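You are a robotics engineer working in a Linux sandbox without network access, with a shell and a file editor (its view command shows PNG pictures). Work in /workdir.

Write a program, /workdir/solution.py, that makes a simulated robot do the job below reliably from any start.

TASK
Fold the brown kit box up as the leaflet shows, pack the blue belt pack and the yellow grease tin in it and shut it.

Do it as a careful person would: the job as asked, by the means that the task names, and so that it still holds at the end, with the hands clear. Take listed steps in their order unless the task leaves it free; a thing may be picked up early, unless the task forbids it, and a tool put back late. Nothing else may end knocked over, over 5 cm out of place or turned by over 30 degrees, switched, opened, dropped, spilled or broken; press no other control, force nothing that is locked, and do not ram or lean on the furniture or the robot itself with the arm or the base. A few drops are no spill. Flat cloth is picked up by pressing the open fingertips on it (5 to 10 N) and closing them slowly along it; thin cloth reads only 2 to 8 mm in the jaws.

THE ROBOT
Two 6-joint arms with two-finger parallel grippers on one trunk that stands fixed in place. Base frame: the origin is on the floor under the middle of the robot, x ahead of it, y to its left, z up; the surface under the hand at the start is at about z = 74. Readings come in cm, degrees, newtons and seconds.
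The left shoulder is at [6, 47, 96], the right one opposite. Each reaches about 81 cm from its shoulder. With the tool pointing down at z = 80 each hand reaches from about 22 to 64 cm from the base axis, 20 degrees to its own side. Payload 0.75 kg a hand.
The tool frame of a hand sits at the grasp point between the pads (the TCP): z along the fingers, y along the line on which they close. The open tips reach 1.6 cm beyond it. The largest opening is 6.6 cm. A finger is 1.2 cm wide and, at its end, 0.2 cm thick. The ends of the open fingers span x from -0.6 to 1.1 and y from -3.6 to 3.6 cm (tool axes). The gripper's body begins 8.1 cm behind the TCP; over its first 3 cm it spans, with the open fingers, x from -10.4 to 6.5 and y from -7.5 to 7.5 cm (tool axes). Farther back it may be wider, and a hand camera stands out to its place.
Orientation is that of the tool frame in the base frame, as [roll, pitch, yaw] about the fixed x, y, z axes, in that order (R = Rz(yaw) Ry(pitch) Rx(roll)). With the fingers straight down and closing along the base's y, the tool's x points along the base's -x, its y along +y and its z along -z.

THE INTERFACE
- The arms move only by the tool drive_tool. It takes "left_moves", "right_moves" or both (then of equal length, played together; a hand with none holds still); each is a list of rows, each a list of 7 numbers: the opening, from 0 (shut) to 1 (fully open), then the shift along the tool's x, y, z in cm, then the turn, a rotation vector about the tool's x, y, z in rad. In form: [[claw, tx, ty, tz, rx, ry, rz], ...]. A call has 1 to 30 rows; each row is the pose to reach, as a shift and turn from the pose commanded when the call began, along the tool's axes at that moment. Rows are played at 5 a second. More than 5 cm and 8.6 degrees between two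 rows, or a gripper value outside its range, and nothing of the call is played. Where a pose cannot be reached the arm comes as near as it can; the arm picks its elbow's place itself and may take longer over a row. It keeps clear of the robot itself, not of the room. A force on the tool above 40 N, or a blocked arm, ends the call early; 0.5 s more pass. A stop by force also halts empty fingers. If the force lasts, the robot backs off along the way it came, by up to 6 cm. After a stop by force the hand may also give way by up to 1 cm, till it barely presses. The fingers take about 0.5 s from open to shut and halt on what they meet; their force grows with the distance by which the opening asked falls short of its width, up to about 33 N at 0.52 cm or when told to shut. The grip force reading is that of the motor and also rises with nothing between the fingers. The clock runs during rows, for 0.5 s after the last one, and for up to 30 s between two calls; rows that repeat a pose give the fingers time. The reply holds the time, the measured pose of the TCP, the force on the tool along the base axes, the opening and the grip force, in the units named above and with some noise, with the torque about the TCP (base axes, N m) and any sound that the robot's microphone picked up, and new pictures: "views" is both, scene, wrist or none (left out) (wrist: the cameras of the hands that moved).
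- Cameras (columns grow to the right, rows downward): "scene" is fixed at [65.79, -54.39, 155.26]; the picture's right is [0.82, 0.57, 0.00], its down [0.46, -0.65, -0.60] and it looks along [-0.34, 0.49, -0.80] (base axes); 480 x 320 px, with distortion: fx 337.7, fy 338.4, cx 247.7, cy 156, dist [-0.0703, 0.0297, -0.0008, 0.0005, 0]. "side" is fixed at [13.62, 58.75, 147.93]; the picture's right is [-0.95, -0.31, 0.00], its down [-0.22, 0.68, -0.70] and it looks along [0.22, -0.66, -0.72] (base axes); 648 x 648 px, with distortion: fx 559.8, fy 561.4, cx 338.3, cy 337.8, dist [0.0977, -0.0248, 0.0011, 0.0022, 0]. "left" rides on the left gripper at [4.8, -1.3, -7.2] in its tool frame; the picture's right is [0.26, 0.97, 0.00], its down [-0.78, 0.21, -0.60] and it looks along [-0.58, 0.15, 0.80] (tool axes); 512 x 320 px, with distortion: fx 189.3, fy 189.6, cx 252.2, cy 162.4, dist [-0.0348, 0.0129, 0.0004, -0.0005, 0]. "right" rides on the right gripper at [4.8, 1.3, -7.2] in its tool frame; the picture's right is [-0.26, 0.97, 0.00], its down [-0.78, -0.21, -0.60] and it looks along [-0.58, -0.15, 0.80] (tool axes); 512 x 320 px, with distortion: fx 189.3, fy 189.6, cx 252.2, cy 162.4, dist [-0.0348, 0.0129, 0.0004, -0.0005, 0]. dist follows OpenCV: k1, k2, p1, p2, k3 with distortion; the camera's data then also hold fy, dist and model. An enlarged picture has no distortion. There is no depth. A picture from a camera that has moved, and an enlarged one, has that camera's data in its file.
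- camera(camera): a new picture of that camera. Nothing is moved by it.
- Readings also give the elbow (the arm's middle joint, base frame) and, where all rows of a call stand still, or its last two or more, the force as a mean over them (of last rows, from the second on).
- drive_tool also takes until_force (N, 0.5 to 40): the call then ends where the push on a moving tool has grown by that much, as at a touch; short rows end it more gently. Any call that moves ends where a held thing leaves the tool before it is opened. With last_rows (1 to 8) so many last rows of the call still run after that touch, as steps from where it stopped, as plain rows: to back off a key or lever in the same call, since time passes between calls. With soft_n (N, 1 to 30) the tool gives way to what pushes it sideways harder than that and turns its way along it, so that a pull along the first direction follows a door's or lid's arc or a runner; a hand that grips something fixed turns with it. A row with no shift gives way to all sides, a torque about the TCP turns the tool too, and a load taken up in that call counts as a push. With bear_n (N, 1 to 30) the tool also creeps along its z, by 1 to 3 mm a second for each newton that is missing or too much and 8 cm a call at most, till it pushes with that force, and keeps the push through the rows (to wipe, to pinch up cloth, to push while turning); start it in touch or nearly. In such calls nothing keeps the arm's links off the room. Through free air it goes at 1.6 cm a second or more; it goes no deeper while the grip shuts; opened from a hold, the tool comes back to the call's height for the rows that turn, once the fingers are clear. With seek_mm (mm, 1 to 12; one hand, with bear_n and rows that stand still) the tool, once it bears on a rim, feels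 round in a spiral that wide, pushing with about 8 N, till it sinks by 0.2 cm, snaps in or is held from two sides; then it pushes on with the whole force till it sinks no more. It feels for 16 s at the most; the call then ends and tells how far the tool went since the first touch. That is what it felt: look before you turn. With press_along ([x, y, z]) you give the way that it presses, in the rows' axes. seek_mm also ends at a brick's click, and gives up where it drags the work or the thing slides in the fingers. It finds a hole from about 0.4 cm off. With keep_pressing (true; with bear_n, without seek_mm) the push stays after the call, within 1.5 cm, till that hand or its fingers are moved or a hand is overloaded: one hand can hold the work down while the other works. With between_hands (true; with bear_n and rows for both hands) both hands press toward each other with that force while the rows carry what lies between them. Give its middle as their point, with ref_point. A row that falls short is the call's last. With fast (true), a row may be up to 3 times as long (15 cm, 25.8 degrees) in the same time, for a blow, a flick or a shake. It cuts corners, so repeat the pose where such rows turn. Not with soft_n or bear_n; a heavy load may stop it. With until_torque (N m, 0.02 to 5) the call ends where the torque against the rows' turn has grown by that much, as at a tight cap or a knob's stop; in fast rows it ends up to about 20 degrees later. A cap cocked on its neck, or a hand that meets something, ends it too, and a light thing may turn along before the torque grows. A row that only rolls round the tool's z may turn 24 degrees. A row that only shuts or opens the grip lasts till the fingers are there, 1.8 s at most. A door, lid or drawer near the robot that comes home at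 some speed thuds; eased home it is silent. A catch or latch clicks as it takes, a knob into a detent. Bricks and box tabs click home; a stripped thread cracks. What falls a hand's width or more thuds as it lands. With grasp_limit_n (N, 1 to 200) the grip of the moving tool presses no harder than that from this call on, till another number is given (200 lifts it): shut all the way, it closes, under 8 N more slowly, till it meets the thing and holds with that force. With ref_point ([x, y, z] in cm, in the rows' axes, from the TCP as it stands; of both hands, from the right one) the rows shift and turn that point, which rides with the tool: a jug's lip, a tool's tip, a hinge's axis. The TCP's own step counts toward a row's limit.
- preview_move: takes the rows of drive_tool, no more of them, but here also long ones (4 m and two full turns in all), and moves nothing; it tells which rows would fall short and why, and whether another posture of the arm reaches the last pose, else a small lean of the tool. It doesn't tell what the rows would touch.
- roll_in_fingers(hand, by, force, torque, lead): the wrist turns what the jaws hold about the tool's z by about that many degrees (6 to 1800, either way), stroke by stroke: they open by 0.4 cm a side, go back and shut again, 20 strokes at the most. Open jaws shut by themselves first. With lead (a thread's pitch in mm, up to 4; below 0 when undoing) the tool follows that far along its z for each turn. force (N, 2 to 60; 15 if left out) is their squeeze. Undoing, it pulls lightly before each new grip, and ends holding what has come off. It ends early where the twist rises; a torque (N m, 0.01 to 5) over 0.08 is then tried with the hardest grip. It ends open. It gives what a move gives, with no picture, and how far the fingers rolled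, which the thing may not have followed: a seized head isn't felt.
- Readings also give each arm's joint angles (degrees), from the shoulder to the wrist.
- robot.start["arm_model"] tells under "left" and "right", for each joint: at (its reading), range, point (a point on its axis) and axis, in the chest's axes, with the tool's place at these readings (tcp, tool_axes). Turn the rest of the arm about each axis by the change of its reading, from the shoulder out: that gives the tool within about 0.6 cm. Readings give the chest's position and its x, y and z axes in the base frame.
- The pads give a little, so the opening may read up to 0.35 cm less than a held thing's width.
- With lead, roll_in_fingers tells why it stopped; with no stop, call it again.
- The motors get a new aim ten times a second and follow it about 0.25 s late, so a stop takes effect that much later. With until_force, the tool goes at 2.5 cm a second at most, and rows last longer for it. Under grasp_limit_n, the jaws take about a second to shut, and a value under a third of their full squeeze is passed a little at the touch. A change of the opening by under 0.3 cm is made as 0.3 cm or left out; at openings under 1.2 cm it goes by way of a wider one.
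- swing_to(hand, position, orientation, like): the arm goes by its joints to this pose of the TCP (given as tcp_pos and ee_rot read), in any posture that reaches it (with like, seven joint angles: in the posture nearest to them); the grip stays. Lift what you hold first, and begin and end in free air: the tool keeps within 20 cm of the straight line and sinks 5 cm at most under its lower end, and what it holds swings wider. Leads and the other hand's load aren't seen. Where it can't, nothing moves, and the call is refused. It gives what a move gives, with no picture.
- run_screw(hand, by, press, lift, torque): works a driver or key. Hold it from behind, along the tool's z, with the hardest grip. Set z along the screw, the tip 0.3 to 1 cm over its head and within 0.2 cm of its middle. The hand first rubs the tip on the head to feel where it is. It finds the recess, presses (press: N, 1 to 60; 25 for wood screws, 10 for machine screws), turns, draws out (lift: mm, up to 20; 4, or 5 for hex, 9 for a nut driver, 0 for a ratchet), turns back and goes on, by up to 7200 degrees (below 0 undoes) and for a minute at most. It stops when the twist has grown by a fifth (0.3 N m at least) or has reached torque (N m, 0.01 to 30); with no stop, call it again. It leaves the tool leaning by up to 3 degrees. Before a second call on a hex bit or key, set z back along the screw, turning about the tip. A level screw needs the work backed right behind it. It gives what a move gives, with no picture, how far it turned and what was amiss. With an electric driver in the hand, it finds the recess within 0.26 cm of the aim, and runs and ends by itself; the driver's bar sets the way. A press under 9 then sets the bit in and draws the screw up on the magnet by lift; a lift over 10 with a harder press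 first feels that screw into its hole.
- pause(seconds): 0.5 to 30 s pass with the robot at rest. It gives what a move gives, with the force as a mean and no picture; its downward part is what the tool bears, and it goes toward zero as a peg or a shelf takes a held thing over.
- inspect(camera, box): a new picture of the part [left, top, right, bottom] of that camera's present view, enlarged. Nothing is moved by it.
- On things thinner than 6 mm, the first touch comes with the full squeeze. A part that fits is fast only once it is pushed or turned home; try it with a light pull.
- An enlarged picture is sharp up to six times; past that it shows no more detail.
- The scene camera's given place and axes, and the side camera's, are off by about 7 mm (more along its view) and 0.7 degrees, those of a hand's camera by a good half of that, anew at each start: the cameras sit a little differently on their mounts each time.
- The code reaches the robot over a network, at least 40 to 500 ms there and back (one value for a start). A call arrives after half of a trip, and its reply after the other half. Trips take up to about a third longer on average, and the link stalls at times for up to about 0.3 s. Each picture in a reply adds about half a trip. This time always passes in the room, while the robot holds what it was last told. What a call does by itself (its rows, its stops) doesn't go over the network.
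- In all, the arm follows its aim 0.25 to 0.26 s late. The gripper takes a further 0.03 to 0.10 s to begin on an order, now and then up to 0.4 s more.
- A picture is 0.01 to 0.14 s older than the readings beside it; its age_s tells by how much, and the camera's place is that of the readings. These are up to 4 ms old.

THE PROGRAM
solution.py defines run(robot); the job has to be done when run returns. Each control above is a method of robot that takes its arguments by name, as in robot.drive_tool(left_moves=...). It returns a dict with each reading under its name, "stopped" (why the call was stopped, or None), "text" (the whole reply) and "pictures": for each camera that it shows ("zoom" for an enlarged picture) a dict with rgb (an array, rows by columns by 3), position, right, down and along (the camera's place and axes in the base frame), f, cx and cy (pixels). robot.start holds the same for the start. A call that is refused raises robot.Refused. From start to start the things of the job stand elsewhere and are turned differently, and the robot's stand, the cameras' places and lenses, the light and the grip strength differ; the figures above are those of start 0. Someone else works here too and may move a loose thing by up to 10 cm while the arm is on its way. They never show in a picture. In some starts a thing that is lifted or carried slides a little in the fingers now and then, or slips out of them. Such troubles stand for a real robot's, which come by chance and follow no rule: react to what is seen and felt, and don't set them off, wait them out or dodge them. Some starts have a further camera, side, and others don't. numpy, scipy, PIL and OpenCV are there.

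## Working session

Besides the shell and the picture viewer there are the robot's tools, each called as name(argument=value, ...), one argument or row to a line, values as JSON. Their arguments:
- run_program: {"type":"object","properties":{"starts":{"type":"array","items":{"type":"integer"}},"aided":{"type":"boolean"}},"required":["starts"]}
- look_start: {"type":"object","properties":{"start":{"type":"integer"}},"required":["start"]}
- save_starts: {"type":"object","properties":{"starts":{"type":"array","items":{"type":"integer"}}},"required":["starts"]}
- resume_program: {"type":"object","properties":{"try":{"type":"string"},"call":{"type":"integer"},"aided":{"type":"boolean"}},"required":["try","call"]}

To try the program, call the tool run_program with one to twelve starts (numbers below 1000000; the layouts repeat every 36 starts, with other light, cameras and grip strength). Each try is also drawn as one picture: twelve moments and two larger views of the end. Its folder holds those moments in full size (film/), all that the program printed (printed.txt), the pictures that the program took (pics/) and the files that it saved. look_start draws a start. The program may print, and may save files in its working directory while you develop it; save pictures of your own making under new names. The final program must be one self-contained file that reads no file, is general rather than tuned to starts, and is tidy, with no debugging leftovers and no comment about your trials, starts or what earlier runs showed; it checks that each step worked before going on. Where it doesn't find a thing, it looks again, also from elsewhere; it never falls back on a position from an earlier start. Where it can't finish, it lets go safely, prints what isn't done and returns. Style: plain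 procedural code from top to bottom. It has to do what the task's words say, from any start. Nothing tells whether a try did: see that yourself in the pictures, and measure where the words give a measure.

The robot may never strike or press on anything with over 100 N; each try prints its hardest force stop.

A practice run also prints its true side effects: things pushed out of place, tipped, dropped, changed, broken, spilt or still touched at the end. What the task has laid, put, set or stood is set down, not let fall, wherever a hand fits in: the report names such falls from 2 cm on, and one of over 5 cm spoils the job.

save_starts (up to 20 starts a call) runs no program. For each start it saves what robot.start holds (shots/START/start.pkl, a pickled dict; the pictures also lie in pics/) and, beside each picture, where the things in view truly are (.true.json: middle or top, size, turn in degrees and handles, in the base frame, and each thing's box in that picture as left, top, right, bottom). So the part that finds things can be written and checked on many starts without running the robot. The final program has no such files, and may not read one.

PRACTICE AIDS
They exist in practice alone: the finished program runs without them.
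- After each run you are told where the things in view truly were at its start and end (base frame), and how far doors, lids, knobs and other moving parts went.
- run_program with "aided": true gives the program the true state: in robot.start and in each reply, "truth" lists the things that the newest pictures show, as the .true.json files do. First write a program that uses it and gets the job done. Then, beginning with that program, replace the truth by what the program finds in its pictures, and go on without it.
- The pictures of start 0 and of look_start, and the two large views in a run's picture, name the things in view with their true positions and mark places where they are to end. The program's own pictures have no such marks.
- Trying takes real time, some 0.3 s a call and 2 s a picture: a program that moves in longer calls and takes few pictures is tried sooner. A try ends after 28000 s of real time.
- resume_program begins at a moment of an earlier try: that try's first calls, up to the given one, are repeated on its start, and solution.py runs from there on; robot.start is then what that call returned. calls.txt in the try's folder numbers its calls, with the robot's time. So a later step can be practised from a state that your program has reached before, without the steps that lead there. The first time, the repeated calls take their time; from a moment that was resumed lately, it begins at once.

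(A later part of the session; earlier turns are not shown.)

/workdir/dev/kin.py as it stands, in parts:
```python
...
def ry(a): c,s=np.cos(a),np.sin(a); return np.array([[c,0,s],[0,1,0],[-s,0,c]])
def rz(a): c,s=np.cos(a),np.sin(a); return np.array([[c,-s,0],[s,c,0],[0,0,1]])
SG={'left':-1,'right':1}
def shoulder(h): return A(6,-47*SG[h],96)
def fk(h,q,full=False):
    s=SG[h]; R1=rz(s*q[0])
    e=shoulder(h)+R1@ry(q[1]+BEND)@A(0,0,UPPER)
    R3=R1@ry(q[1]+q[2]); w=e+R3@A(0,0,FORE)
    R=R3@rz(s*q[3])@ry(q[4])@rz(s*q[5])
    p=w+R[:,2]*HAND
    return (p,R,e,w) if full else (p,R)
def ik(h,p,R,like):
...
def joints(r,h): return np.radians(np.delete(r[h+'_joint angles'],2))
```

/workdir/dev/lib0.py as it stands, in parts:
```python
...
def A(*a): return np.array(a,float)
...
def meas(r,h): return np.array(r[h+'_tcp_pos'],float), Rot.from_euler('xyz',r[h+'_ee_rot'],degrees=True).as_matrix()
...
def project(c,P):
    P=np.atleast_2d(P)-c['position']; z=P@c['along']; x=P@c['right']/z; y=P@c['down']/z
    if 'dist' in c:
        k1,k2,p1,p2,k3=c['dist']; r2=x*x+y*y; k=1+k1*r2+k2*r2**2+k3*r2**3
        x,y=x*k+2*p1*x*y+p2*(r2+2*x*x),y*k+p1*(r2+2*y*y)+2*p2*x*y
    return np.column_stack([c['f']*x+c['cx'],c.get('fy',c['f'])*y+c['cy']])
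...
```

View /workdir/v/a.png

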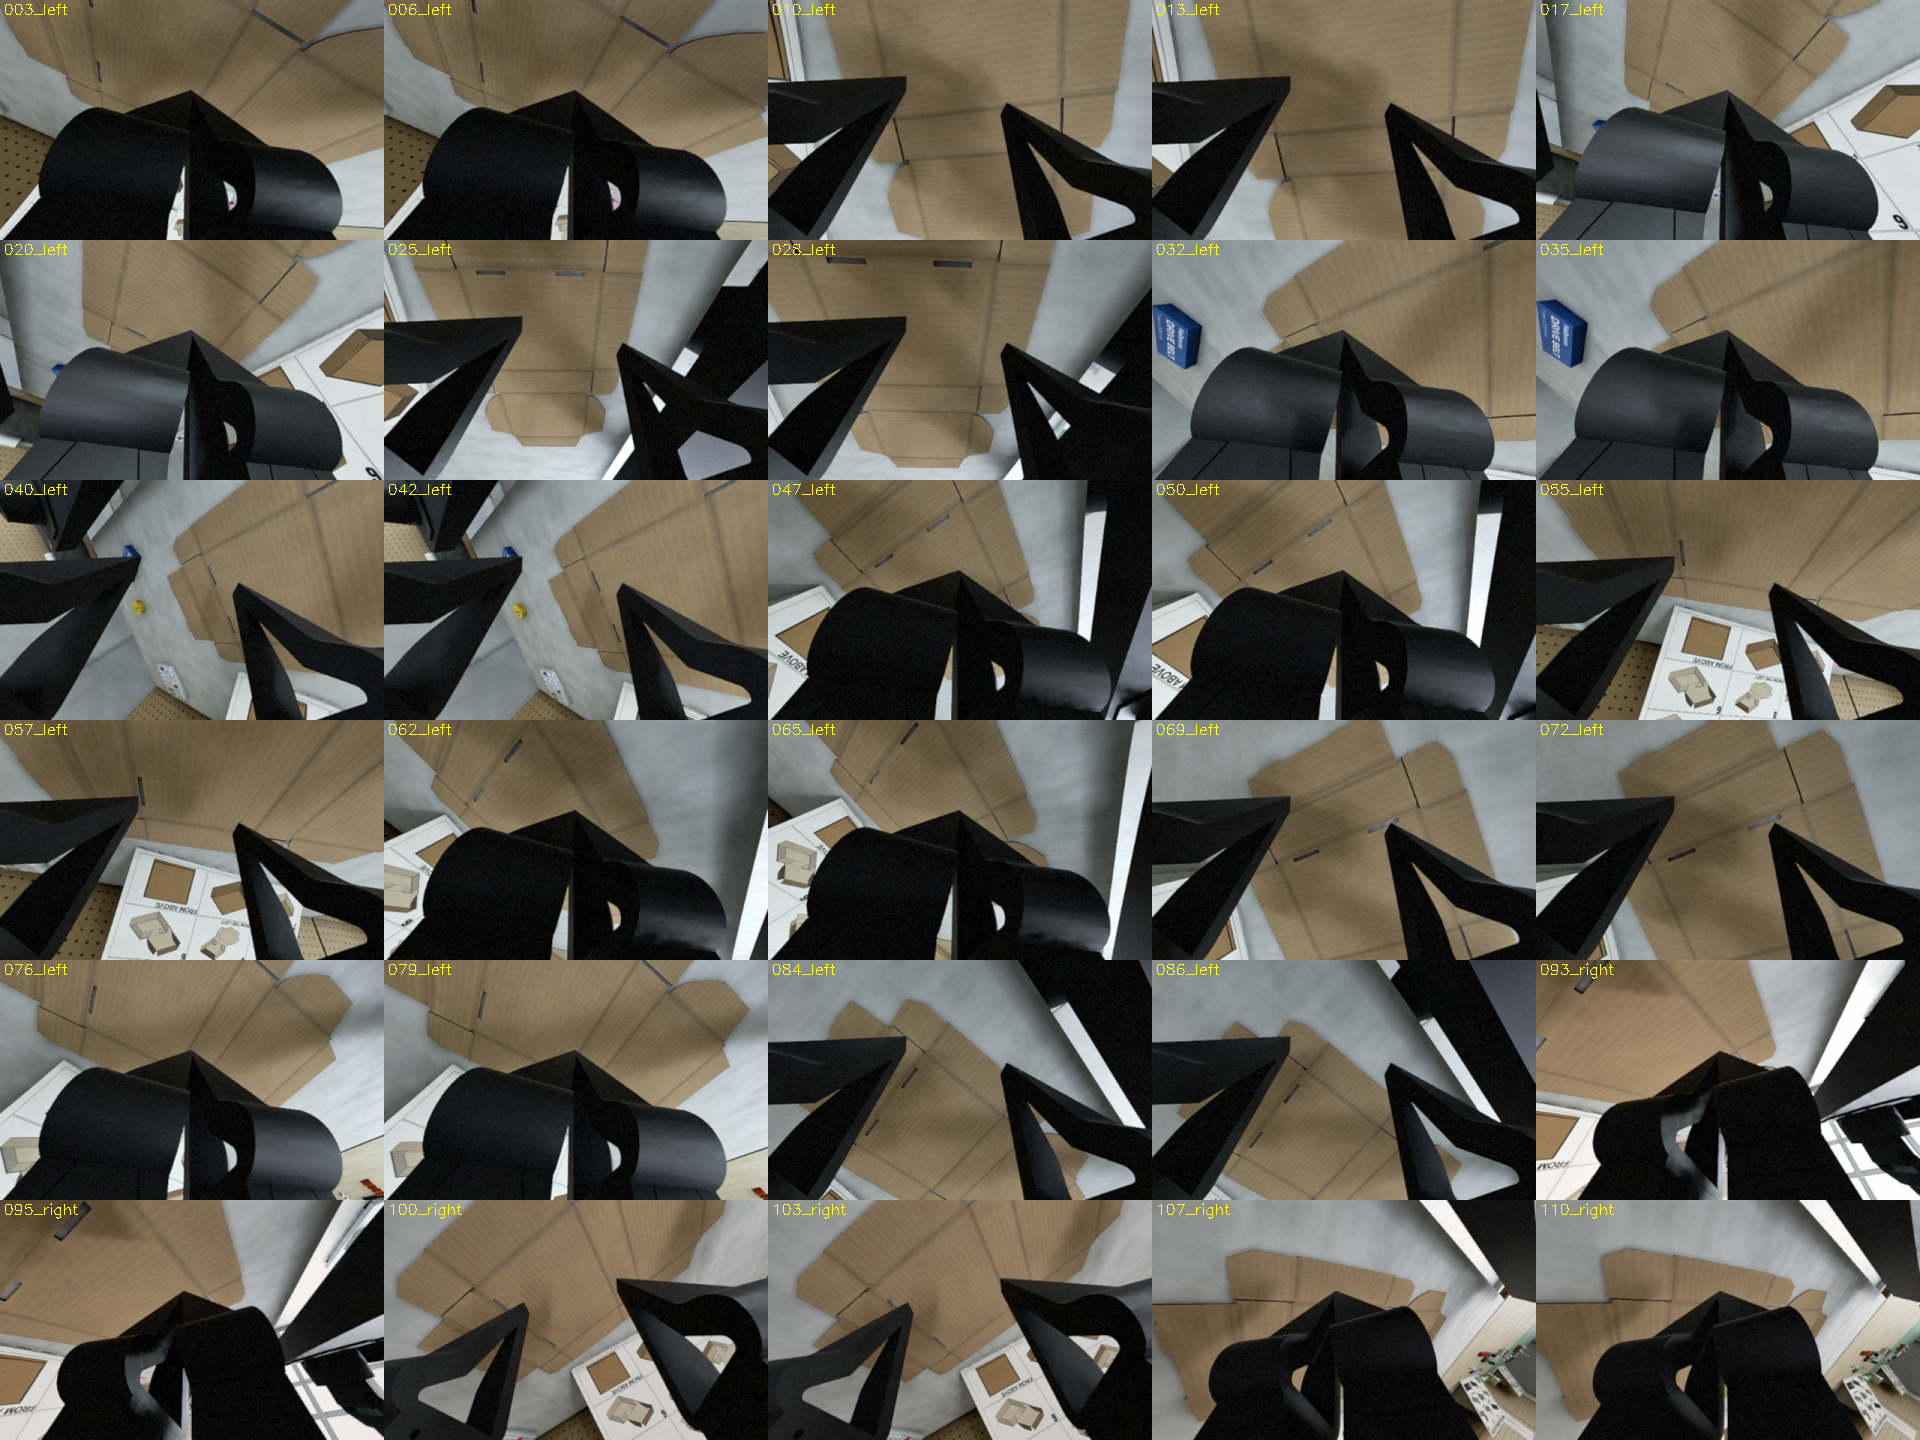

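```bash
cd /workdir; cat > dev/t3.py <<'E'
exec(open('dev/lib0.py').read()); exec(open('dev/kin.py').read())
L=pickle.load(open('runs/007_start8/log.pkl','rb'))
for h in ('left','right'):
    prev=None; rows=[]
    for hh,p,R,r,pics in L:
        if hh!=h: continue
        qm=ik(h,*meas(r,h),joints(r,h)); qc=ik(h,p,R,qm)
        if prev is not None: rows.append(np.degrees(np.r_[qm-prev[0],qm-qc,qm]))
        prev=(qm,qc)
    rows=np.array(rows)
    for j in range(6):
        up=rows[:,j]>0.3; dn=rows[:,j]<-0.3
        print(h,j,'up %.2f +-%.2f (%d)'%(rows[up,6+j].mean(),rows[up,6+j].std(),up.sum()),'down %.2f +-%.2f (%d)'%(rows[dn,6+j].mean(),rows[dn,6+j].std(),dn.sum()))
    if h=='right':
        np.set_printoptions(precision=1)
        for r in rows[:30]: print(r[:6],np.round(r[6:12],2).tolist(),r[12:].round())
E
python3 dev/t3.py
```

```text
left 0 up -0.21 +-0.09 (16) down 0.13 +-0.10 (7)
left 1 up 0.51 +-0.13 (26) down 2.08 +-0.18 (10)
left 2 up 0.09 +-0.25 (20) down 0.95 +-0.22 (26)
left 3 up -0.39 +-0.27 (12) down 0.15 +-0.09 (8)
left 4 up -0.11 +-0.19 (21) down 0.13 +-0.20 (25)
left 5 up -0.39 +-0.08 (13) down 0.44 +-0.22 (18)
right 0 up -0.27 +-0.12 (10) down 0.27 +-0.10 (16)
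right 1 up 0.54 +-0.17 (22) down 1.90 +-0.46 (17)
right 2 up 0.37 +-0.47 (18) down 1.15 +-0.30 (27)
right 3 up -0.11 +-0.15 (13) down 0.15 +-0.14 (13)
right 4 up -0.14 +-0.27 (27) down 0.18 +-0.26 (19)
right 5 up -0.27 +-0.11 (13) down 0.28 +-0.17 (20)
[-0.4  0.7 -0.4  0.7  0.3 -1.6] [0.27, 0.54, 0.9, -0.19, 0.13, 0.3] [ 56.  38.  85.  28.  38. -43.]
[-0.9 -0.1  0.2  0.1  0.6 -0.7] [0.32, 1.85, -0.08, -0.34, 0.14, 0.59] [ 55.  38.  85.  28.  39. -44.]
[-0.  -0.   0.5  0.6 -0.5 -0.8] [0.41, 1.53, 0.03, -0.22, 0.23, 0.43] [ 55.  38.  86.  28.  38. -45.]
[-0.1  0.   0.3  0.   0.1  0. ] [0.38, 2.1, -0.1, -0.12, 0.12, 0.41] [ 55.  38.  86.  28.  38. -45.]
[-0.  -0.   0.   0.1  0.2 -0.1] [0.29, 1.91, 0.37, 0.12, 0.1, -0.01] [ 55.  38.  86.  28.  38. -45.]
[  4.4   0.7 -14.5 -26.3  10.3 114.5] [-0.37, 0.65, 0.87, -0.0, 0.08, -0.21] [59. 39. 72.  2. 49. 69.]
[ 0.  -0.   1.6  0.  -2.1 -0. ] [-0.26, 0.72, 0.14, -0.13, 0.2, 0.03] [59. 39. 73.  2. 47. 69.]
[-0.  -0.5 -0.1  0.1  2.6 -0.1] [-0.01, 2.11, 1.01, -0.11, -0.04, 0.13] [59. 38. 73.  2. 49. 69.]
[ 0.1 -0.  -0.7 -0.1  0.8  0.1] [0.01, 2.19, 0.75, -0.16, 0.22, 0.19] [59. 38. 72.  2. 50. 69.]
[ 0.  -0.1 -0.3 -0.1 -0.   0. ] [-0.18, 1.58, 1.0, -0.13, 0.15, -0.06] [59. 38. 72.  2. 50. 69.]
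[-0.1 -0.  -0.   0.1 -0.3 -0. ] [-0.33, 1.82, 0.47, 0.03, 0.16, -0.21] [59. 38. 72.  2. 50. 69.]
[ -8.7  -4.5  16.9  28.4   4.2 -73.2] [0.3, 1.71, -0.03, -0.25, -0.03, 0.63] [51. 34. 89. 30. 54. -4.]
[ 0.5 -0.9 -0.7 -0.7  1.8  2.1] [-0.28, 1.84, 1.14, 0.09, -0.27, -0.1] [51. 33. 88. 30. 56. -2.]
[ 0.1  1.1 -0.3  0.6 -1.7 -1. ] [-0.44, 0.49, 0.91, -0.17, 0.28, 0.13] [51. 34. 88. 30. 54. -3.]
[-0.   0.  -0.4 -0.   0.2 -0. ] [-0.33, 0.54, 0.79, -0.07, 0.16, 0.02] [51. 34. 88. 30. 54. -3.]
[ 0.  -0.   0.   0.   0.1 -0.4] [0.26, 0.83, 0.44, -0.1, 0.03, 0.2] [51. 34. 88. 30. 54. -3.]
[-0.   0.  -0.   0.1 -0.4 -0.2] [-0.02, 0.51, 0.14, -0.18, 0.29, 0.15] [51. 34. 88. 30. 54. -3.]
[ -0.5   6.9 -26.5 -32.7   2.7  -3.8] [0.31, 0.75, 0.62, 0.03, 0.34, 0.04] [51. 41. 61. -2. 57. -7.]
[-0.5  2.4  0.  -0.1 -2.8 -0.3] [0.43, 0.62, 0.34, -0.28, 0.42, 0.43] [50. 43. 61. -2. 54. -7.]
[-0.3  1.1 -3.9  0.3  3.  -0.6] [0.45, 0.48, 1.36, -0.24, -0.15, 0.41] [50. 44. 57. -2. 57. -8.]
[-0.   0.4 -0.3 -0.  -0.1 -0. ] [0.3, 0.56, 1.11, -0.18, 0.11, 0.22] [50. 45. 57. -2. 57. -8.]
[-0.  -0.  -0.1  0.   0.1 -0. ] [0.41, 0.66, 1.18, -0.22, -0.14, 0.36] [50. 45. 57. -2. 57. -8.]
[-0.3  0.  -0.2  0.1  0.1 -0.3] [0.37, 0.63, 1.09, -0.21, -0.02, 0.31] [49. 45. 57. -2. 57. -8.]
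[ 7.7  9.1 -8.   8.6  7.9 50.4] [-0.2, 0.45, 1.09, -0.43, 0.37, -0.2] [57. 54. 49.  7. 65. 42.]
[-1.9  0.5  0.3  1.  -1.2 -2.5] [0.3, 0.97, -0.31, -0.15, 0.5, 0.21] [55. 54. 49.  8. 64. 40.]
[-1.9  0.2  2.9  0.8 -3.  -2.5] [0.15, 0.62, 0.07, -0.01, 0.34, 0.09] [53. 55. 52.  9. 61. 37.]
[-0.   0.7 -0.1  0.   0.   0. ] [0.09, 0.63, 1.0, 0.06, 0.06, 0.0] [53. 55. 52.  9. 61. 37.]
[ 0.   0.  -0.5 -0.1  0.8  0.1] [0.19, 0.77, 1.13, 0.03, 0.05, 0.02] [53. 55. 51.  9. 61. 37.]
[-0.   0.4 -0.7  0.   0.  -0.1] [0.05, 0.6, 1.08, 0.1, 0.03, -0.16] [53. 56. 51.  9. 62. 37.]
[  0.  -10.6   3.3 -11.5   4.4  69.6] [-0.37, 2.03, 1.31, 0.05, -0.31, -0.17] [ 53.  45.  54.  -3.  66. 107.]
```

```bash
cd /workdir; cat > dev/t4.py <<'E'
exec(open('dev/lib0.py').read()); exec(open('dev/kin.py').read())
from scipy.ndimage import map_coordinates
from scipy.optimize import least_squares
half=[(0,-18.9),(3.3,-18.9),(3.45,-19.15),(6.35,-19.15),(6.5,-18.9),(8.4,-18.9),(8.85,-13.64),(9.15,-13.64),(9.15,-13.2),None,(9.55,-13.2),(13.35,-13.2),(14.35,-11.2),(14.35,-7.32),(14.5,-7.32),(14.5,7.32),(14.35,7.32),(14.35,11.2),(13.35,13.2),(9.55,13.2),None,(8.7,13.5),(10.5,14.3),(12.1,16),(13.25,18.5),(13.25,24.9),(8.7,26.5),(8.7,27.25),(8.3,27.25),(7.1,31.9),(0,31.9),None,(3.25,-7.35),(3.25,-6.8),(6.9,-6.8),(6.9,-7.35),(3.25,-7.35)]
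P=[];N=[]
for a,b in zip(half[:-1],half[1:]):
    if a is None or b is None: continue
    a,b=A(*a),A(*b); L=np.linalg.norm(b-a)
    if L<1: continue
    d=(b-a)/L
    for t in np.arange(0.3,L-0.25,0.4):
        for s in (1,-1): P.append([s*(a+d*t)[0],(a+d*t)[1],0.3]); N.append([s*d[1],-d[0],0])
P=np.array(P);N=np.array(N)
def moved(c,x,piv):
    R=Rot.from_rotvec(np.radians(x[3:])).as_matrix(); c=dict(c)
    c['position']=piv+R@(c['position']-piv)+x[:3]
    for k in ('right','down','along'): c[k]=R@c[k]
    return c
def fit(c,Pw,Nw,piv,x=None,draw=None):
    im=c['rgb'].astype(np.float32); br=cv2.GaussianBlur((im[...,0]-im[...,2]),(0,0),0.8); lum=im.max(2)
    x=np.zeros(6) if x is None else x
    for rad in (20,14,10,6,4,3,3):
        cc=moved(c,x,piv); u=project(cc,Pw); T=np.cross(Nw,[0,0,1]); t=project(cc,Pw+T*.05)-u; n=np.column_stack([t[:,1],-t[:,0]]); n/=np.linalg.norm(n,axis=1)[:,None]
        n*=np.sign(((project(cc,Pw+Nw*.05)-u)*n).sum(1))[:,None]
        ok=(u[:,0]>3)&(u[:,0]<508)&(u[:,1]>3)&(u[:,1]<316)&((Pw-cc['position'])@cc['along']>3)
        s=np.arange(-rad-1,rad+1.01,0.5); U=u[:,None]+n[:,None]*s[None,:,None]
        pr=map_coordinates(br,[U[...,1],U[...,0]],order=1,mode='nearest'); lu=map_coordinates(lum,[U[...,1],U[...,0]],order=1,mode='nearest')
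        g=pr[:,:-4]-pr[:,4:]; k=g.argmax(1); i=np.arange(len(k)); ok&=g[i,k]>8
        km=np.clip(k,1,g.shape[1]-2); off=0.5*(g[i,km-1]-g[i,km+1])/(g[i,km-1]-2*g[i,km]+g[i,km+1]-1e-6)
        e=u+n*(s[2:-2][k]+0.5*np.clip(off,-1,1))[:,None]
        o=e+n*5; ok&=map_coordinates(lum,[o[:,1],o[:,0]],order=1,mode='nearest')>45
        f=lambda y: np.r_[((project(moved(c,y,piv),Pw[ok])-e[ok])*n[ok]).sum(1),y[:3]/1,y[3:]/4]
        r=least_squares(f,x,loss='cauchy',f_scale=max(0.5,rad/5)); x=r.x
    res=r.fun[:-6]
    if draw is not None:
        o=c['rgb'][...,::-1].copy()
        for p in project(moved(c,x,piv),Pw[ok]): cv2.circle(o,(int(round(p[0])),int(round(p[1]))),1,(0,0,255),-1)
        draw.append(o)
    return x,ok.sum(),np.median(np.abs(res)),np.sqrt(np.diag(np.linalg.inv(r.jac.T@r.jac)))*0.5
if __name__=='__main__':
  L=pickle.load(open('runs/007_start8/log.pkl','rb'))
  a=np.arctan2(44.9-37.7,33.7+11.5); B=rz(a); Pw=A(42.3,4.6,74)+P@B.T; Nw=N@B.T; D=[]; out=[]
  for h,p,R,r,pics in L:
    if h not in pics: continue
    pm,Rm=meas(r,h); x,n,res,sd=fit(pics[h],Pw,Nw,pm,draw=D)
    print(h[0],'d',x[:3],'rot',x[3:].round(1),'tool d',Rm.T@x[:3],'rot',(Rm.T@x[3:]).round(1),n,'%.2f'%res,'sd %.2f'%sd[:3].max(),np.degrees(joints(r,h)).round())
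    out.append((h,ik(h,pm,Rm,joints(r,h)),x,n,res,sd,pics[h]))
  pickle.dump(out,open('v/cal.pkl','wb'))
  cv2.imwrite('v/a.png',np.vstack([np.hstack(D[i:i+8:2]) for i in range(0,32,8)]))
E
python3 dev/t4.py
```

```text
l d [ 0.65  0.84 -0.2 ] rot [-0.7  2.6  2.4] tool d [-0.78  0.69  0.32] rot [-0.8  2.2 -2.7] 88 0.41 sd 0.07 [ 56.  26.  98. -18.  42.  84.]
l d [ 0.72  0.82 -0.21] rot [-0.6  2.6  2.4] tool d [-0.83  0.65  0.35] rot [-0.8  2.2 -2.6] 107 0.29 sd 0.05 [ 57.  24. 100. -18.  42.  84.]
l d [ 0.35  0.46 -0.16] rot [-1.7  2.   1.8] tool d [-0.58 -0.18  0.03] rot [-0.7  1.7 -2.6] 118 0.13 sd 0.03 [41. 31. 98. 20. 33. 99.]
l d [ 0.37  0.49 -0.18] rot [-1.6  2.1  1.9] tool d [-0.61 -0.19  0.04] rot [-0.8  1.6 -2.7] 99 0.18 sd 0.05 [ 42.  34.  95.  19.  32. 101.]
l d [-0.05 -0.15  0.05] rot [-1.7  2.2  0.4] tool d [-0.13 -0.1  -0.04] rot [ 2.6 -0.7 -0.7] 127 0.12 sd 0.10 [ 45.  35.  68.   3.  72. -23.]
l d [-0.01 -0.2   0.06] rot [-1.6  2.2  0.7] tool d [-0.19 -0.09 -0.04] rot [ 2.5 -0.7 -0.9] 122 0.11 sd 0.09 [ 45.  35.  71.   3.  69. -24.]
l d [-0.11  0.69 -0.  ] rot [-1.   2.7  0.9] tool d [-0.67  0.18 -0.07] rot [-2.5  1.2 -1.2] 240 0.18 sd 0.04 [ 56.  41.  62.   1.  70. 140.]
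l d [-0.01  0.62 -0.05] rot [-0.9  2.6  1.4] tool d [-0.62  0.07 -0.02] rot [-2.4  1.  -1.7] 171 0.11 sd 0.04 [ 56.  43.  70.   1.  60. 140.]
l d [0.71 0.77 0.44] rot [-1.9  4.2  0.7] tool d [-0.18  0.93 -0.62] rot [ 3.9  2.3 -1.2] 57 0.14 sd 0.11 [55. 46. 66. 11. 64. 18.]
l d [0.81 0.78 0.54] rot [-1.7  4.7  0.6] tool d [-0.25  0.98 -0.73] rot [ 4.   2.9 -1.2] 58 0.14 sd 0.09 [55. 48. 62. 11. 65. 17.]
l d [ 0.65 -0.12  0.51] rot [-2.7  2.5  0.9] tool d [-0.63 -0.01 -0.55] rot [ 3.6 -0.4 -1.1] 172 0.25 sd 0.09 [ 42.  32.  81.  37.  65. -12.]
l d [ 0.72 -0.19  0.54] rot [-2.6  2.6  1. ] tool d [-0.72 -0.03 -0.56] rot [ 3.6 -0.4 -1.3] 177 0.18 sd 0.07 [ 44.  34.  83.  39.  61. -14.]
l d [-0.12  0.67  0.02] rot [-1.2  2.3  0.3] tool d [-0.46  0.49 -0.06] rot [-1.1  2.4 -0.4] 155 0.26 sd 0.06 [ 54.  47.  49.   5.  83. 107.]
l d [-0.08  0.69 -0.  ] rot [-1.3  2.4  0.5] tool d [-0.5   0.47 -0.05] rot [-1.1  2.4 -0.6] 140 0.32 sd 0.05 [ 54.  48.  50.   5.  80. 107.]
l d [ 0.82  0.88 -0.22] rot [-1.1  3.3  1.7] tool d [-0.7   0.86  0.52] rot [ 0.3  3.3 -1.9] 101 0.13 sd 0.12 [ 57.  46.  64. -21.  61.  67.]
l d [ 0.6   0.81 -0.31] rot [-1.   2.3  1.6] tool d [-0.46  0.79  0.52] rot [ 0.3  2.4 -1.8] 90 0.14 sd 0.15 [ 56.  48.  63. -21.  60.  66.]
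l d [ 0.5   1.01 -0.32] rot [-0.   2.2  2.4] tool d [-1.01  0.45  0.38] rot [-2.   0.8 -2.5] 112 0.30 sd 0.04 [ 67.  31.  92. -22.  47. 126.]
l d [ 0.42  1.02 -0.34] rot [-0.2  2.4  2.1] tool d [-0.97  0.5   0.36] rot [-2.   1.1 -2.3] 147 0.32 sd 0.05 [ 66.  24.  94. -20.  50. 124.]
l d [0.7  0.55 0.1 ] rot [-1.9  3.1  0.9] tool d [-0.75 -0.37 -0.33] rot [-0.9  2.7 -2.3] 153 0.36 sd 0.07 [50. 49. 63. 23. 47. 95.]
l d [ 0.37  0.47 -0.01] rot [-1.6  2.2  0.8] tool d [-0.55 -0.09 -0.21] rot [-0.5  2.2 -1.8] 130 0.28 sd 0.09 [50. 49. 65. 24. 46. 94.]
l d [ 0.41  0.49 -0.16] rot [-1.5  2.9  1.1] tool d [-0.58  0.28  0.17] rot [ 0.2  3.3 -1. ] 138 0.21 sd 0.06 [46. 40. 62. -0. 80. 70.]
l d [ 0.32  0.54 -0.13] rot [-1.4  2.8  1.1] tool d [-0.52  0.36  0.13] rot [ 0.2  3.1 -1.1] 132 0.26 sd 0.07 [46. 40. 64. -0. 77. 70.]
l d [0.28 0.46 0.26] rot [-1.9  2.7  1. ] tool d [-0.37  0.21 -0.42] rot [ 0.5  3.2 -1.1] 163 0.27 sd 0.03 [55. 42. 68. 22. 68. 80.]
l d [0.28 0.55 0.33] rot [-1.9  2.8  0.8] tool d [-0.39  0.28 -0.51] rot [ 0.3  3.3 -0.9] 154 0.20 sd 0.04 [57. 42. 66. 22. 69. 83.]
r d [ 0.04 -0.09  0.45] rot [ 1.3 -1.5  2.1] tool d [-0.13 -0.   -0.44] rot [ 0.1 -1.3 -2.6] 88 0.15 sd 0.08 [ 56.  38.  86.  27.  38. -42.]
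r d [ 0.12 -0.14  0.48] rot [ 1.3 -1.4  2.4] tool d [-0.11 -0.08 -0.5 ] rot [-0.  -1.2 -2.8] 77 0.14 sd 0.09 [ 55.  38.  85.  28.  39. -44.]
r d [-0.01  0.08  0.36] rot [ 0.9 -1.3  2.6] tool d [-0.    0.19 -0.31] rot [-1.4 -0.2 -2.7] 193 0.21 sd 0.04 [59. 39. 72.  2. 49. 69.]
r d [-0.02  0.09  0.35] rot [ 0.9 -1.2  2.6] tool d [ 0.01  0.19 -0.31] rot [-1.4 -0.1 -2.7] 189 0.18 sd 0.05 [59. 38. 73.  2. 49. 69.]
r d [-0.04  0.38  0.61] rot [ 1.7 -2.4  2. ] tool d [-0.2   0.56 -0.41] rot [ 0.  -1.9 -3. ] 192 0.28 sd 0.03 [50. 34. 89. 30. 54. -4.]
r d [-0.07  0.37  0.57] rot [ 1.8 -2.5  2. ] tool d [-0.17  0.55 -0.37] rot [-0.  -1.9 -3.1] 182 0.26 sd 0.04 [51. 34. 88. 30. 54. -3.]
r d [0.25 0.05 0.15] rot [ 1.1 -0.3  3.5] tool d [-0.21 -0.19 -0.06] rot [-1.6 -1.3 -3.1] 164 0.17 sd 0.06 [51. 41. 61. -2. 57. -7.]
r d [0.26 0.11 0.13] rot [ 1.  -0.2  3.4] tool d [-0.26 -0.17 -0.02] rot [-1.5 -1.3 -3. ] 123 0.15 sd 0.06 [50. 44. 57. -2. 57. -8.]
r d [0.19 0.13 0.47] rot [ 1.5 -0.3  3. ] tool d [-0.25  0.19 -0.42] rot [-1.6  0.1 -3. ] 87 0.10 sd 0.07 [57. 54. 49.  7. 65. 42.]
r d [0.28 0.28 0.54] rot [ 1.3 -0.2  2.8] tool d [-0.38  0.33 -0.44] rot [-1.4  0.2 -2.7] 84 0.22 sd 0.09 [53. 55. 52.  9. 61. 37.]
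r d [-0.22 -0.04  0.4 ] rot [ 0.8 -1.4  3.1] tool d [ 0.11 -0.08 -0.44] rot [-1.5  0.7 -3.1] 162 0.26 sd 0.11 [ 53.  45.  54.  -3.  66. 107.]
r d [-0.18 -0.05  0.41] rot [ 0.8 -1.4  3.1] tool d [ 0.08 -0.06 -0.44] rot [-1.5  0.7 -3.1] 161 0.20 sd 0.12 [ 53.  42.  58.  -3.  64. 106.]
r d [0.52 0.17 0.42] rot [2.1 0.6 3. ] tool d [-0.21  0.44 -0.48] rot [-0.7  1.7 -3.2] 94 0.34 sd 0.07 [47. 53. 52.  9. 79. 84.]
r d [0.12 0.13 0.31] rot [ 3.  -0.5  4.2] tool d [ 0.04  0.16 -0.32] rot [-1.9  1.3 -4.6] 77 0.25 sd 0.09 [47. 56. 52. 10. 76. 84.]
r d [-0.37 -0.11  0.44] rot [-1.   0.   2.4] tool d [-0.03  0.08 -0.58] rot [-0.9 -0.2 -2.4] 111 0.12 sd 0.33 [ 58.  50.  58. -27.  42.   0.]
r d [-0.29 -0.08  0.31] rot [-0.8 -0.1  2.5] tool d [-0.02  0.08 -0.43] rot [-0.9 -0.5 -2.5] 109 0.10 sd 0.28 [ 58.  51.  60. -28.  39.   1.]
r d [-0.35 -0.01 -0.17] rot [-1.3  1.3  2.9] tool d [ 0.2   0.32 -0.1 ] rot [-1.5 -0.2 -3.1] 122 0.17 sd 0.10 [ 70.  42.  76. -47.  58.  35.]
r d [-0.08  0.01 -0.28] rot [-1.   1.3  2.8] tool d [0.11 0.22 0.17] rot [-1.6 -0.3 -2.9] 108 0.21 sd 0.13 [ 70.  40.  74. -46.  60.  32.]
r d [-0.02  0.1   0.5 ] rot [ 1.8 -0.   2.8] tool d [-0.18  0.1  -0.47] rot [-0.7 -1.4 -3. ] 180 0.14 sd 0.04 [ 51.  49.  62.  13.  66. -35.]
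r d [0.15 0.21 0.54] rot [1.8 0.3 3. ] tool d [-0.32 -0.04 -0.51] rot [-1.1 -1.3 -3.1] 194 0.15 sd 0.05 [ 50.  53.  49.  13.  74. -35.]
r d [ 0.01 -0.1   0.1 ] rot [ 0.8 -0.7  3.2] tool d [-0.08 -0.05 -0.11] rot [-1.2  0.7 -3.1] 93 0.09 sd 0.13 [ 65.  54.  52.  -7.  64. 109.]
r d [-0.03 -0.09  0.11] rot [ 0.8 -0.7  3.1] tool d [-0.05 -0.06 -0.12] rot [-1.2  0.7 -3. ] 82 0.09 sd 0.10 [ 64.  57.  52.  -7.  61. 108.]
r d [0.52 0.04 0.48] rot [ 1.3 -0.9  2.7] tool d [-0.6   0.05 -0.37] rot [-1.6 -0.2 -2.7] 128 0.10 sd 0.06 [55. 42. 71. 13. 44. 31.]
r d [ 0.11 -0.02  0.58] rot [ 1.3 -1.   2.7] tool d [-0.22  0.16 -0.53] rot [-1.5 -0.3 -2.8] 161 0.14 sd 0.08 [57. 39. 68. 10. 51. 36.]
```

View /workdir/v/a.png

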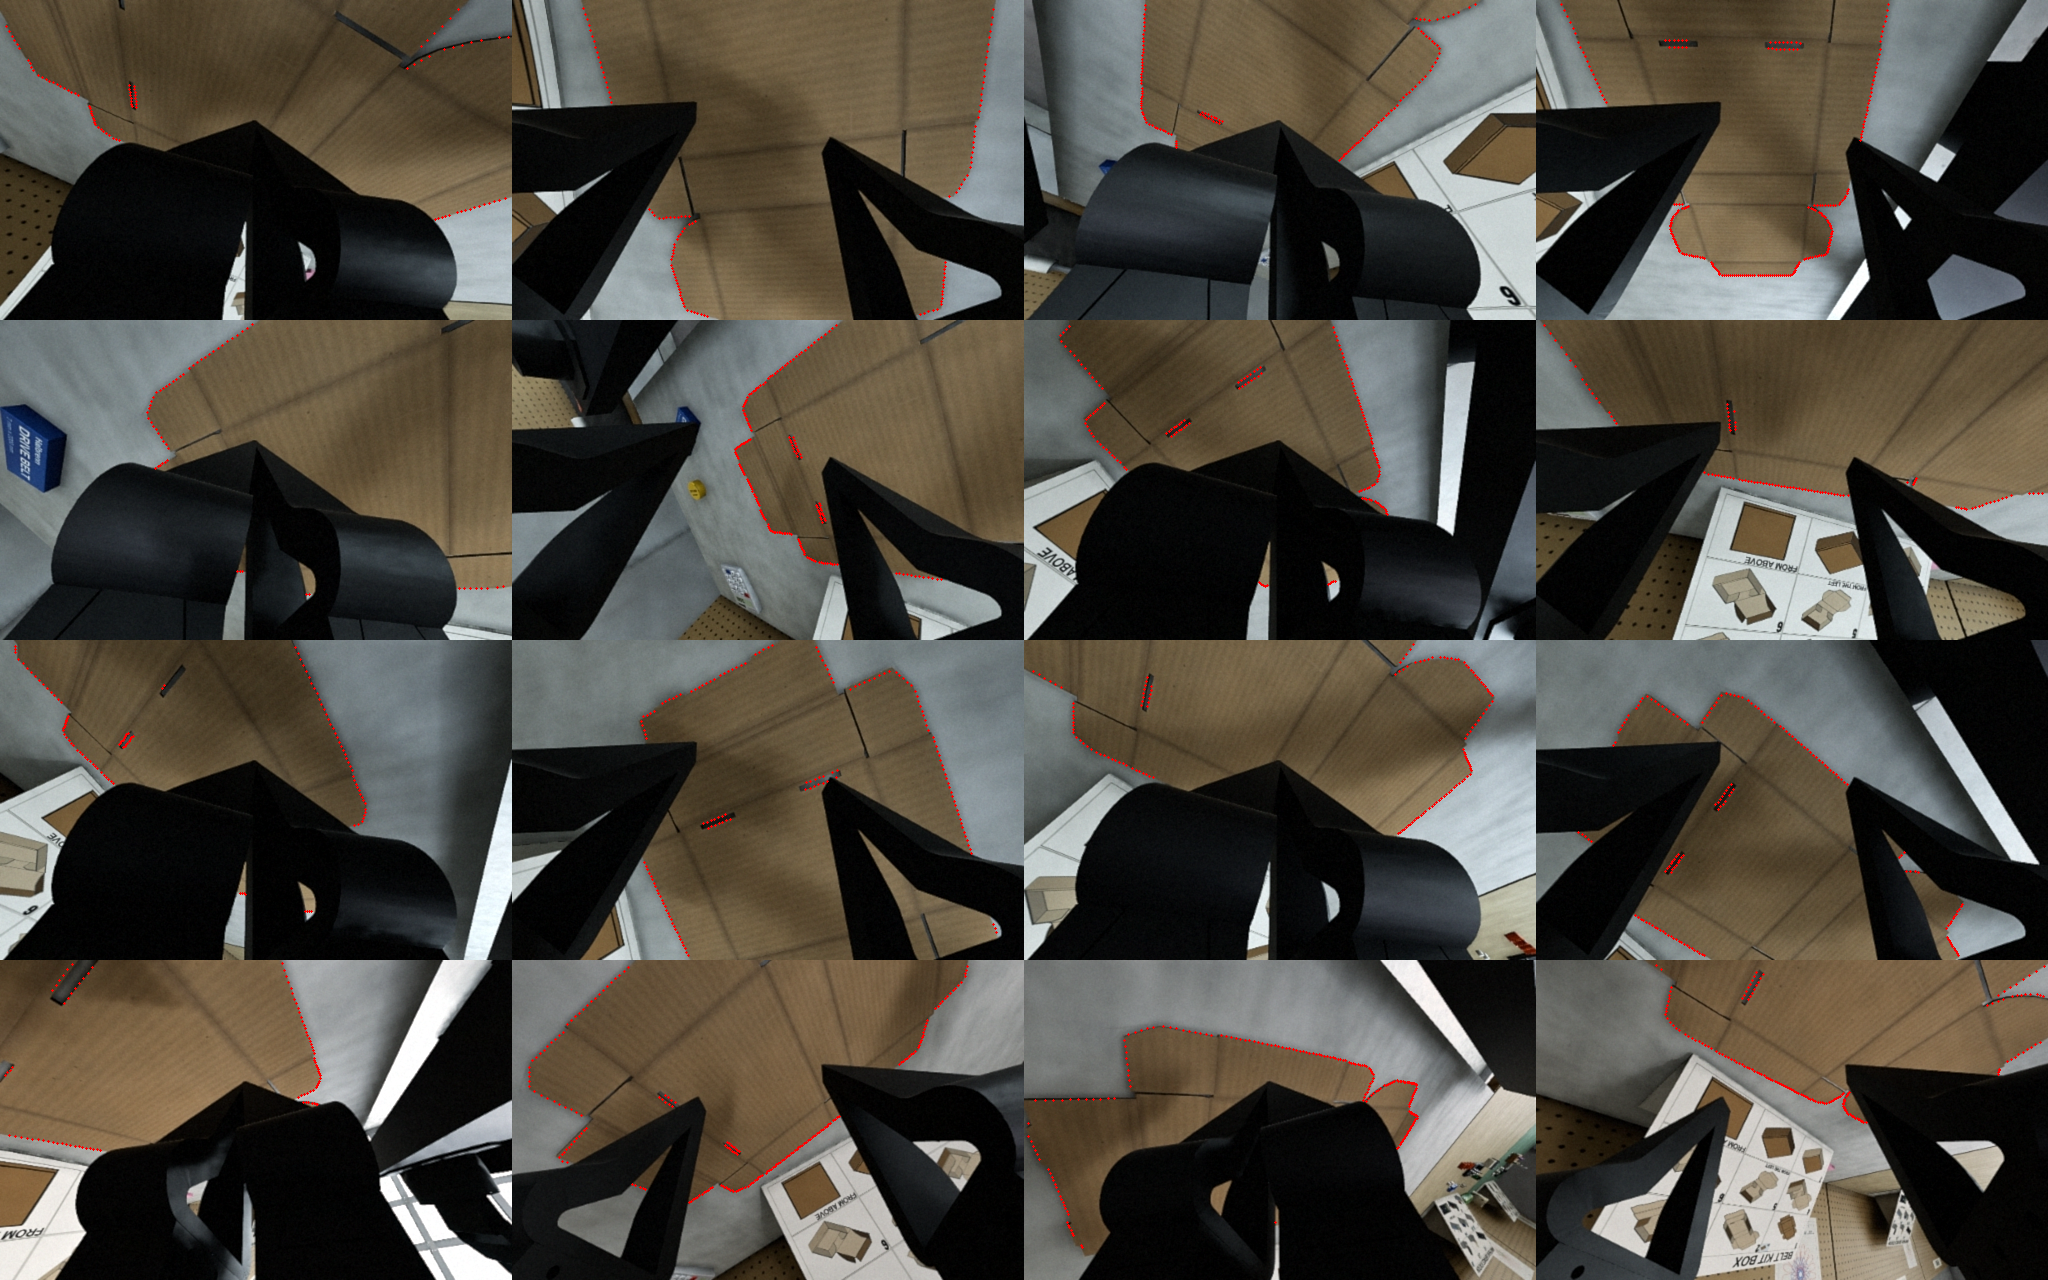

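```bash
cd /workdir; cat > dev/t5.py <<'E'
exec(open('dev/t4.py').read().split("if __name__")[0])
out=pickle.load(open('v/cal.pkl','rb'))
def grav(h,q):
    p,R,e,w=fk(h,q,True); s=SG[h]; R1=rz(s*q[0]); R3=R1@ry(q[1]+q[2]); R4=R3@rz(s*q[3]); sh=shoulder(h)
    ax=[A(0,0,s),R1[:,1],R1[:,1],s*R3[:,2],R4[:,1],s*R[:,2]]; pt=[sh,sh,e,w,w,w]
    ms=[(0.8,sh+0.7*(e-sh),1),(0.8,e+0.55*(w-e),2),(0.85,w+R@A(-1.0,0,8.5),5)]
    return np.array([sum(ax[j]@np.cross(c-pt[j],[0,0,-9.81*m])/100 for m,c,k in ms if k>=j) for j in range(6)])
for h in ('left','right'):
  O=[o for o in out if o[0]==h and o[5][:3].max()<0.12]
  for mode in (0,1,2):
    def res(y):
        r=[]
        for _,q,x,n,rs,sd,c in O:
            p,R=fk(h,q); t=grav(h,q); dq=y[:6]+(y[12:18]*t if mode>0 else 0)+(y[18:24]*np.tanh(t/0.03) if mode>1 else 0)
            pt,Rt=fk(h,q+np.radians(dq))
            cam=A(4.8,1.3*SG[h],-7.2)
            Rm=Rot.from_rotvec(np.radians(y[9:12])).as_matrix()
            pp=pt+Rt@(cam+y[6:9]-Rm@cam); RR=Rt@Rm
            r.append(np.r_[(pp-p-x[:3])/0.1,(np.degrees(Rot.from_matrix(RR@R.T).as_rotvec())-x[3:])/0.25])
        return np.r_[np.ravel(r),y[:6]/2,y[6:9]/0.3,y[9:12]/0.4,y[12:]/2]
    r=least_squares(res,np.zeros(24),loss='soft_l1'); e=r.fun[:-24].reshape(-1,6)
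    print(h,mode,r.x[:6],r.x[6:12],r.x[12:18],r.x[18:],'rms',e.std(0)*[.1,.1,.1,.25,.25,.25])
  print((e*[.1,.1,.1,.25,.25,.25]).T)
E
python3 dev/t5.py
```

```text
left 0 [-1.34  0.09 -0.69  3.22  1.66 -1.13] [-0.39  0.24  0.27  0.37  0.06  0.02] [0. 0. 0. 0. 0. 0.] [0. 0. 0. 0. 0. 0.] rms [0.16 0.21 0.13 0.2  0.55 0.19]
left 1 [-1.32  0.51 -1.26  3.21  1.59 -1.12] [-0.4   0.24  0.25  0.34  0.06  0.02] [-0.   -0.05  0.16 -0.19  0.21  0.46] [0. 0. 0. 0. 0. 0.] rms [0.15 0.21 0.12 0.2  0.55 0.19]
left 2 [-1.32  0.29 -0.71  3.22  1.58 -1.14] [-0.4   0.24  0.24  0.35  0.06  0.02] [-0.   -0.05  0.21  0.24  0.33  0.26] [-0.    0.29 -0.71 -0.09  0.01  0.05] rms [0.15 0.22 0.12 0.19 0.55 0.2 ]
[[-0.04 -0.13 -0.02 -0.02  0.28  0.26  0.01 -0.02 -0.19 -0.29  0.04  0.04  0.18  0.16 -0.   -0.04 -0.27  0.08 -0.25 -0.14  0.04  0.02]
 [ 0.01  0.02  0.03  0.03  0.07  0.11  0.02  0.07 -0.7  -0.7  -0.15 -0.12  0.05  0.02 -0.04 -0.07 -0.01  0.05  0.11  0.07 -0.12 -0.19]
 [-0.04 -0.04  0.05  0.06  0.01 -0.   -0.05 -0.02 -0.3  -0.39  0.06  0.02  0.06  0.08  0.01 -0.02 -0.05  0.07  0.17  0.12 -0.01 -0.07]
 [ 0.18  0.14 -0.02 -0.03  0.01 -0.03  0.02 -0.01  0.5   0.26  0.1   0.05 -0.2  -0.14  0.02  0.13  0.16 -0.09 -0.33 -0.33  0.09  0.22]
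 [-0.21 -0.21 -0.12 -0.17  1.06  1.07 -0.04 -0.12 -0.98 -1.5  -0.03 -0.09  0.46  0.44  0.04  0.04 -0.73  0.13 -0.11  0.05  0.1   0.03]
 [-0.05 -0.04  0.11  0.08  0.28  0.23 -0.06 -0.05  0.38  0.44 -0.22 -0.12 -0.03 -0.04 -0.07  0.04  0.08  0.35 -0.32 -0.26 -0.09  0.02]]
right 0 [-0.31 -0.62  0.87  1.17 -1.03 -3.78] [-0.05  0.04 -0.14 -0.38 -0.17 -0.08] [0. 0. 0. 0. 0. 0.] [0. 0. 0. 0. 0. 0.] rms [0.2  0.12 0.13 0.3  0.56 0.31]
right 1 [-0.31 -0.82  0.17  1.18 -1.01 -3.78] [-0.06  0.05 -0.12 -0.39 -0.18 -0.08] [-0.    0.02  0.21  0.36 -0.24  0.73] [0. 0. 0. 0. 0. 0.] rms [0.21 0.11 0.12 0.3  0.54 0.31]
right 2 [-0.31 -0.48  0.16  1.18 -0.99 -3.84] [-0.06  0.04 -0.09 -0.38 -0.18 -0.08] [ 0.    0.03  0.16  0.81 -0.26 -0.12] [-0.   -0.48  0.16 -0.06  0.04  0.19] rms [0.21 0.12 0.12 0.29 0.55 0.29]
[[ 0.09  0.01  0.1   0.11  0.22  0.25 -0.35 -0.35 -0.11 -0.17  0.28 -0.36  0.06  0.06 -0.01 -0.18  0.1  -0.38 -0.03]
 [ 0.05  0.1  -0.07 -0.07 -0.3  -0.29  0.04 -0.01  0.04 -0.12  0.06 -0.    0.05 -0.03  0.04 -0.04  0.17 -0.01  0.06]
 [ 0.06  0.02  0.06  0.06 -0.14 -0.1   0.2   0.23 -0.06 -0.1  -0.06 -0.07  0.05  0.12 -0.08 -0.13  0.24  0.01 -0.12]
 [-0.03  0.04  0.11  0.1   0.48  0.43 -0.45 -0.42  0.07  0.26 -0.14  0.02 -0.84 -0.06  0.01  0.04 -0.13 -0.04  0.04]
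 [ 0.19  0.07  0.34  0.31  1.19  1.27 -0.19 -0.25 -0.21 -0.41  0.77 -1.03  0.05  0.38 -0.08 -0.38  0.57 -0.33 -0.05]
 [ 0.15 -0.11  0.14  0.15  0.07  0.03 -0.22 -0.1  -0.06  0.09 -0.    0.05 -1.18  0.07  0.06  0.06 -0.01 -0.24 -0.09]]
```

```bash
cd /workdir; cat > dev/t6.py <<'E'
exec(open('dev/t5.py').read().split("for h in ('left'")[0])
def jac(h,q):
    p,R,e,w=fk(h,q,True); s=SG[h]; R1=rz(s*q[0]); R3=R1@ry(q[1]+q[2]); R4=R3@rz(s*q[3]); sh=shoulder(h)
    ax=np.array([A(0,0,s),R1[:,1],R1[:,1],s*R3[:,2],R4[:,1],s*R[:,2]]); pt=np.array([sh,sh,e,w,w,w])
    return np.hstack([np.cross(ax,p-pt)/100,ax])
L=pickle.load(open('runs/007_start8/log.pkl','rb'))
for h in ('left','right'):
    T=[];E=[];G=[];M=[];prev=None
    for hh,p,R,r,pics in L:
        if hh!=h: continue
        qm=ik(h,*meas(r,h),joints(r,h)); qc=ik(h,p,R,qm)
        T.append(jac(h,qm)@np.r_[r.get(h+'_mean force',r[h+'_force']),r[h+'_ft_torque']]); E.append(np.degrees(qm-qc)); G.append(grav(h,qm))
        M.append(np.zeros(6) if prev is None else np.degrees(qm-prev)); prev=qm
    T,E,G,M=map(np.array,(T,E,G,M))
    for j in range(6):
        X=np.column_stack([E[:,j],G[:,j],np.ones(len(E))]); k=np.linalg.lstsq(X,T[:,j],rcond=None)[0]
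        m=np.abs(M[:,j])>0.4; X2=np.column_stack([np.sign(M[m,j]),G[m,j],np.ones(m.sum())]); k2=np.linalg.lstsq(X2,E[m,j],rcond=None)[0]
        print(h,j,'kp %.0f'%np.degrees(k[0]),k[1:],'res %.2f'%(X@k-T[:,j]).std(),'| dead,grav,const',k2,'res %.2f'%(X2@k2-E[m,j]).std(),'G',G[:,j].min().round(2),G[:,j].max().round(2))
E
python3 dev/t6.py
```

```text
left 0 kp 28 [0.   0.12] res 0.37 | dead,grav,const [-0.19  0.   -0.02] res 0.08 G 0.0 0.0
left 1 kp 10 [ 0.07 -0.49] res 0.65 | dead,grav,const [-0.8   0.07  0.71] res 0.15 G 7.16 9.55
left 2 kp 184 [-0.05 -1.17] res 0.90 | dead,grav,const [-0.42  0.25 -0.36] res 0.23 G 3.15 3.82
left 3 kp -5 [ 0.26 -0.  ] res 0.14 | dead,grav,const [-0.19  0.9  -0.12] res 0.15 G -0.35 0.27
left 4 kp -114 [0.62 0.43] res 1.16 | dead,grav,const [-0.1   1.52 -0.11] res 0.18 G -0.02 0.22
left 5 kp 8 [-0.8   0.01] res 0.04 | dead,grav,const [-0.4   5.36 -0.04] res 0.16 G -0.0 0.05
right 0 kp 13 [0.   0.16] res 0.45 | dead,grav,const [-0.26  0.   -0.01] res 0.10 G 0.0 0.0
right 1 kp 10 [0.01 0.3 ] res 1.00 | dead,grav,const [-0.66 -0.06  1.75] res 0.34 G 8.02 9.96
right 2 kp 182 [-0.47 -0.07] res 1.12 | dead,grav,const [-0.41  0.21 -0.01] res 0.39 G 3.35 4.05
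right 3 kp -18 [0.4  0.03] res 0.16 | dead,grav,const [-0.11  0.46  0.01] res 0.12 G -0.23 0.41
right 4 kp -71 [0.5  0.17] res 1.44 | dead,grav,const [-0.12  0.96 -0.16] res 0.24 G -0.04 0.36
right 5 kp 6 [-0.29  0.01] res 0.03 | dead,grav,const [-0.27  0.98 -0.  ] res 0.15 G -0.05 0.04
```

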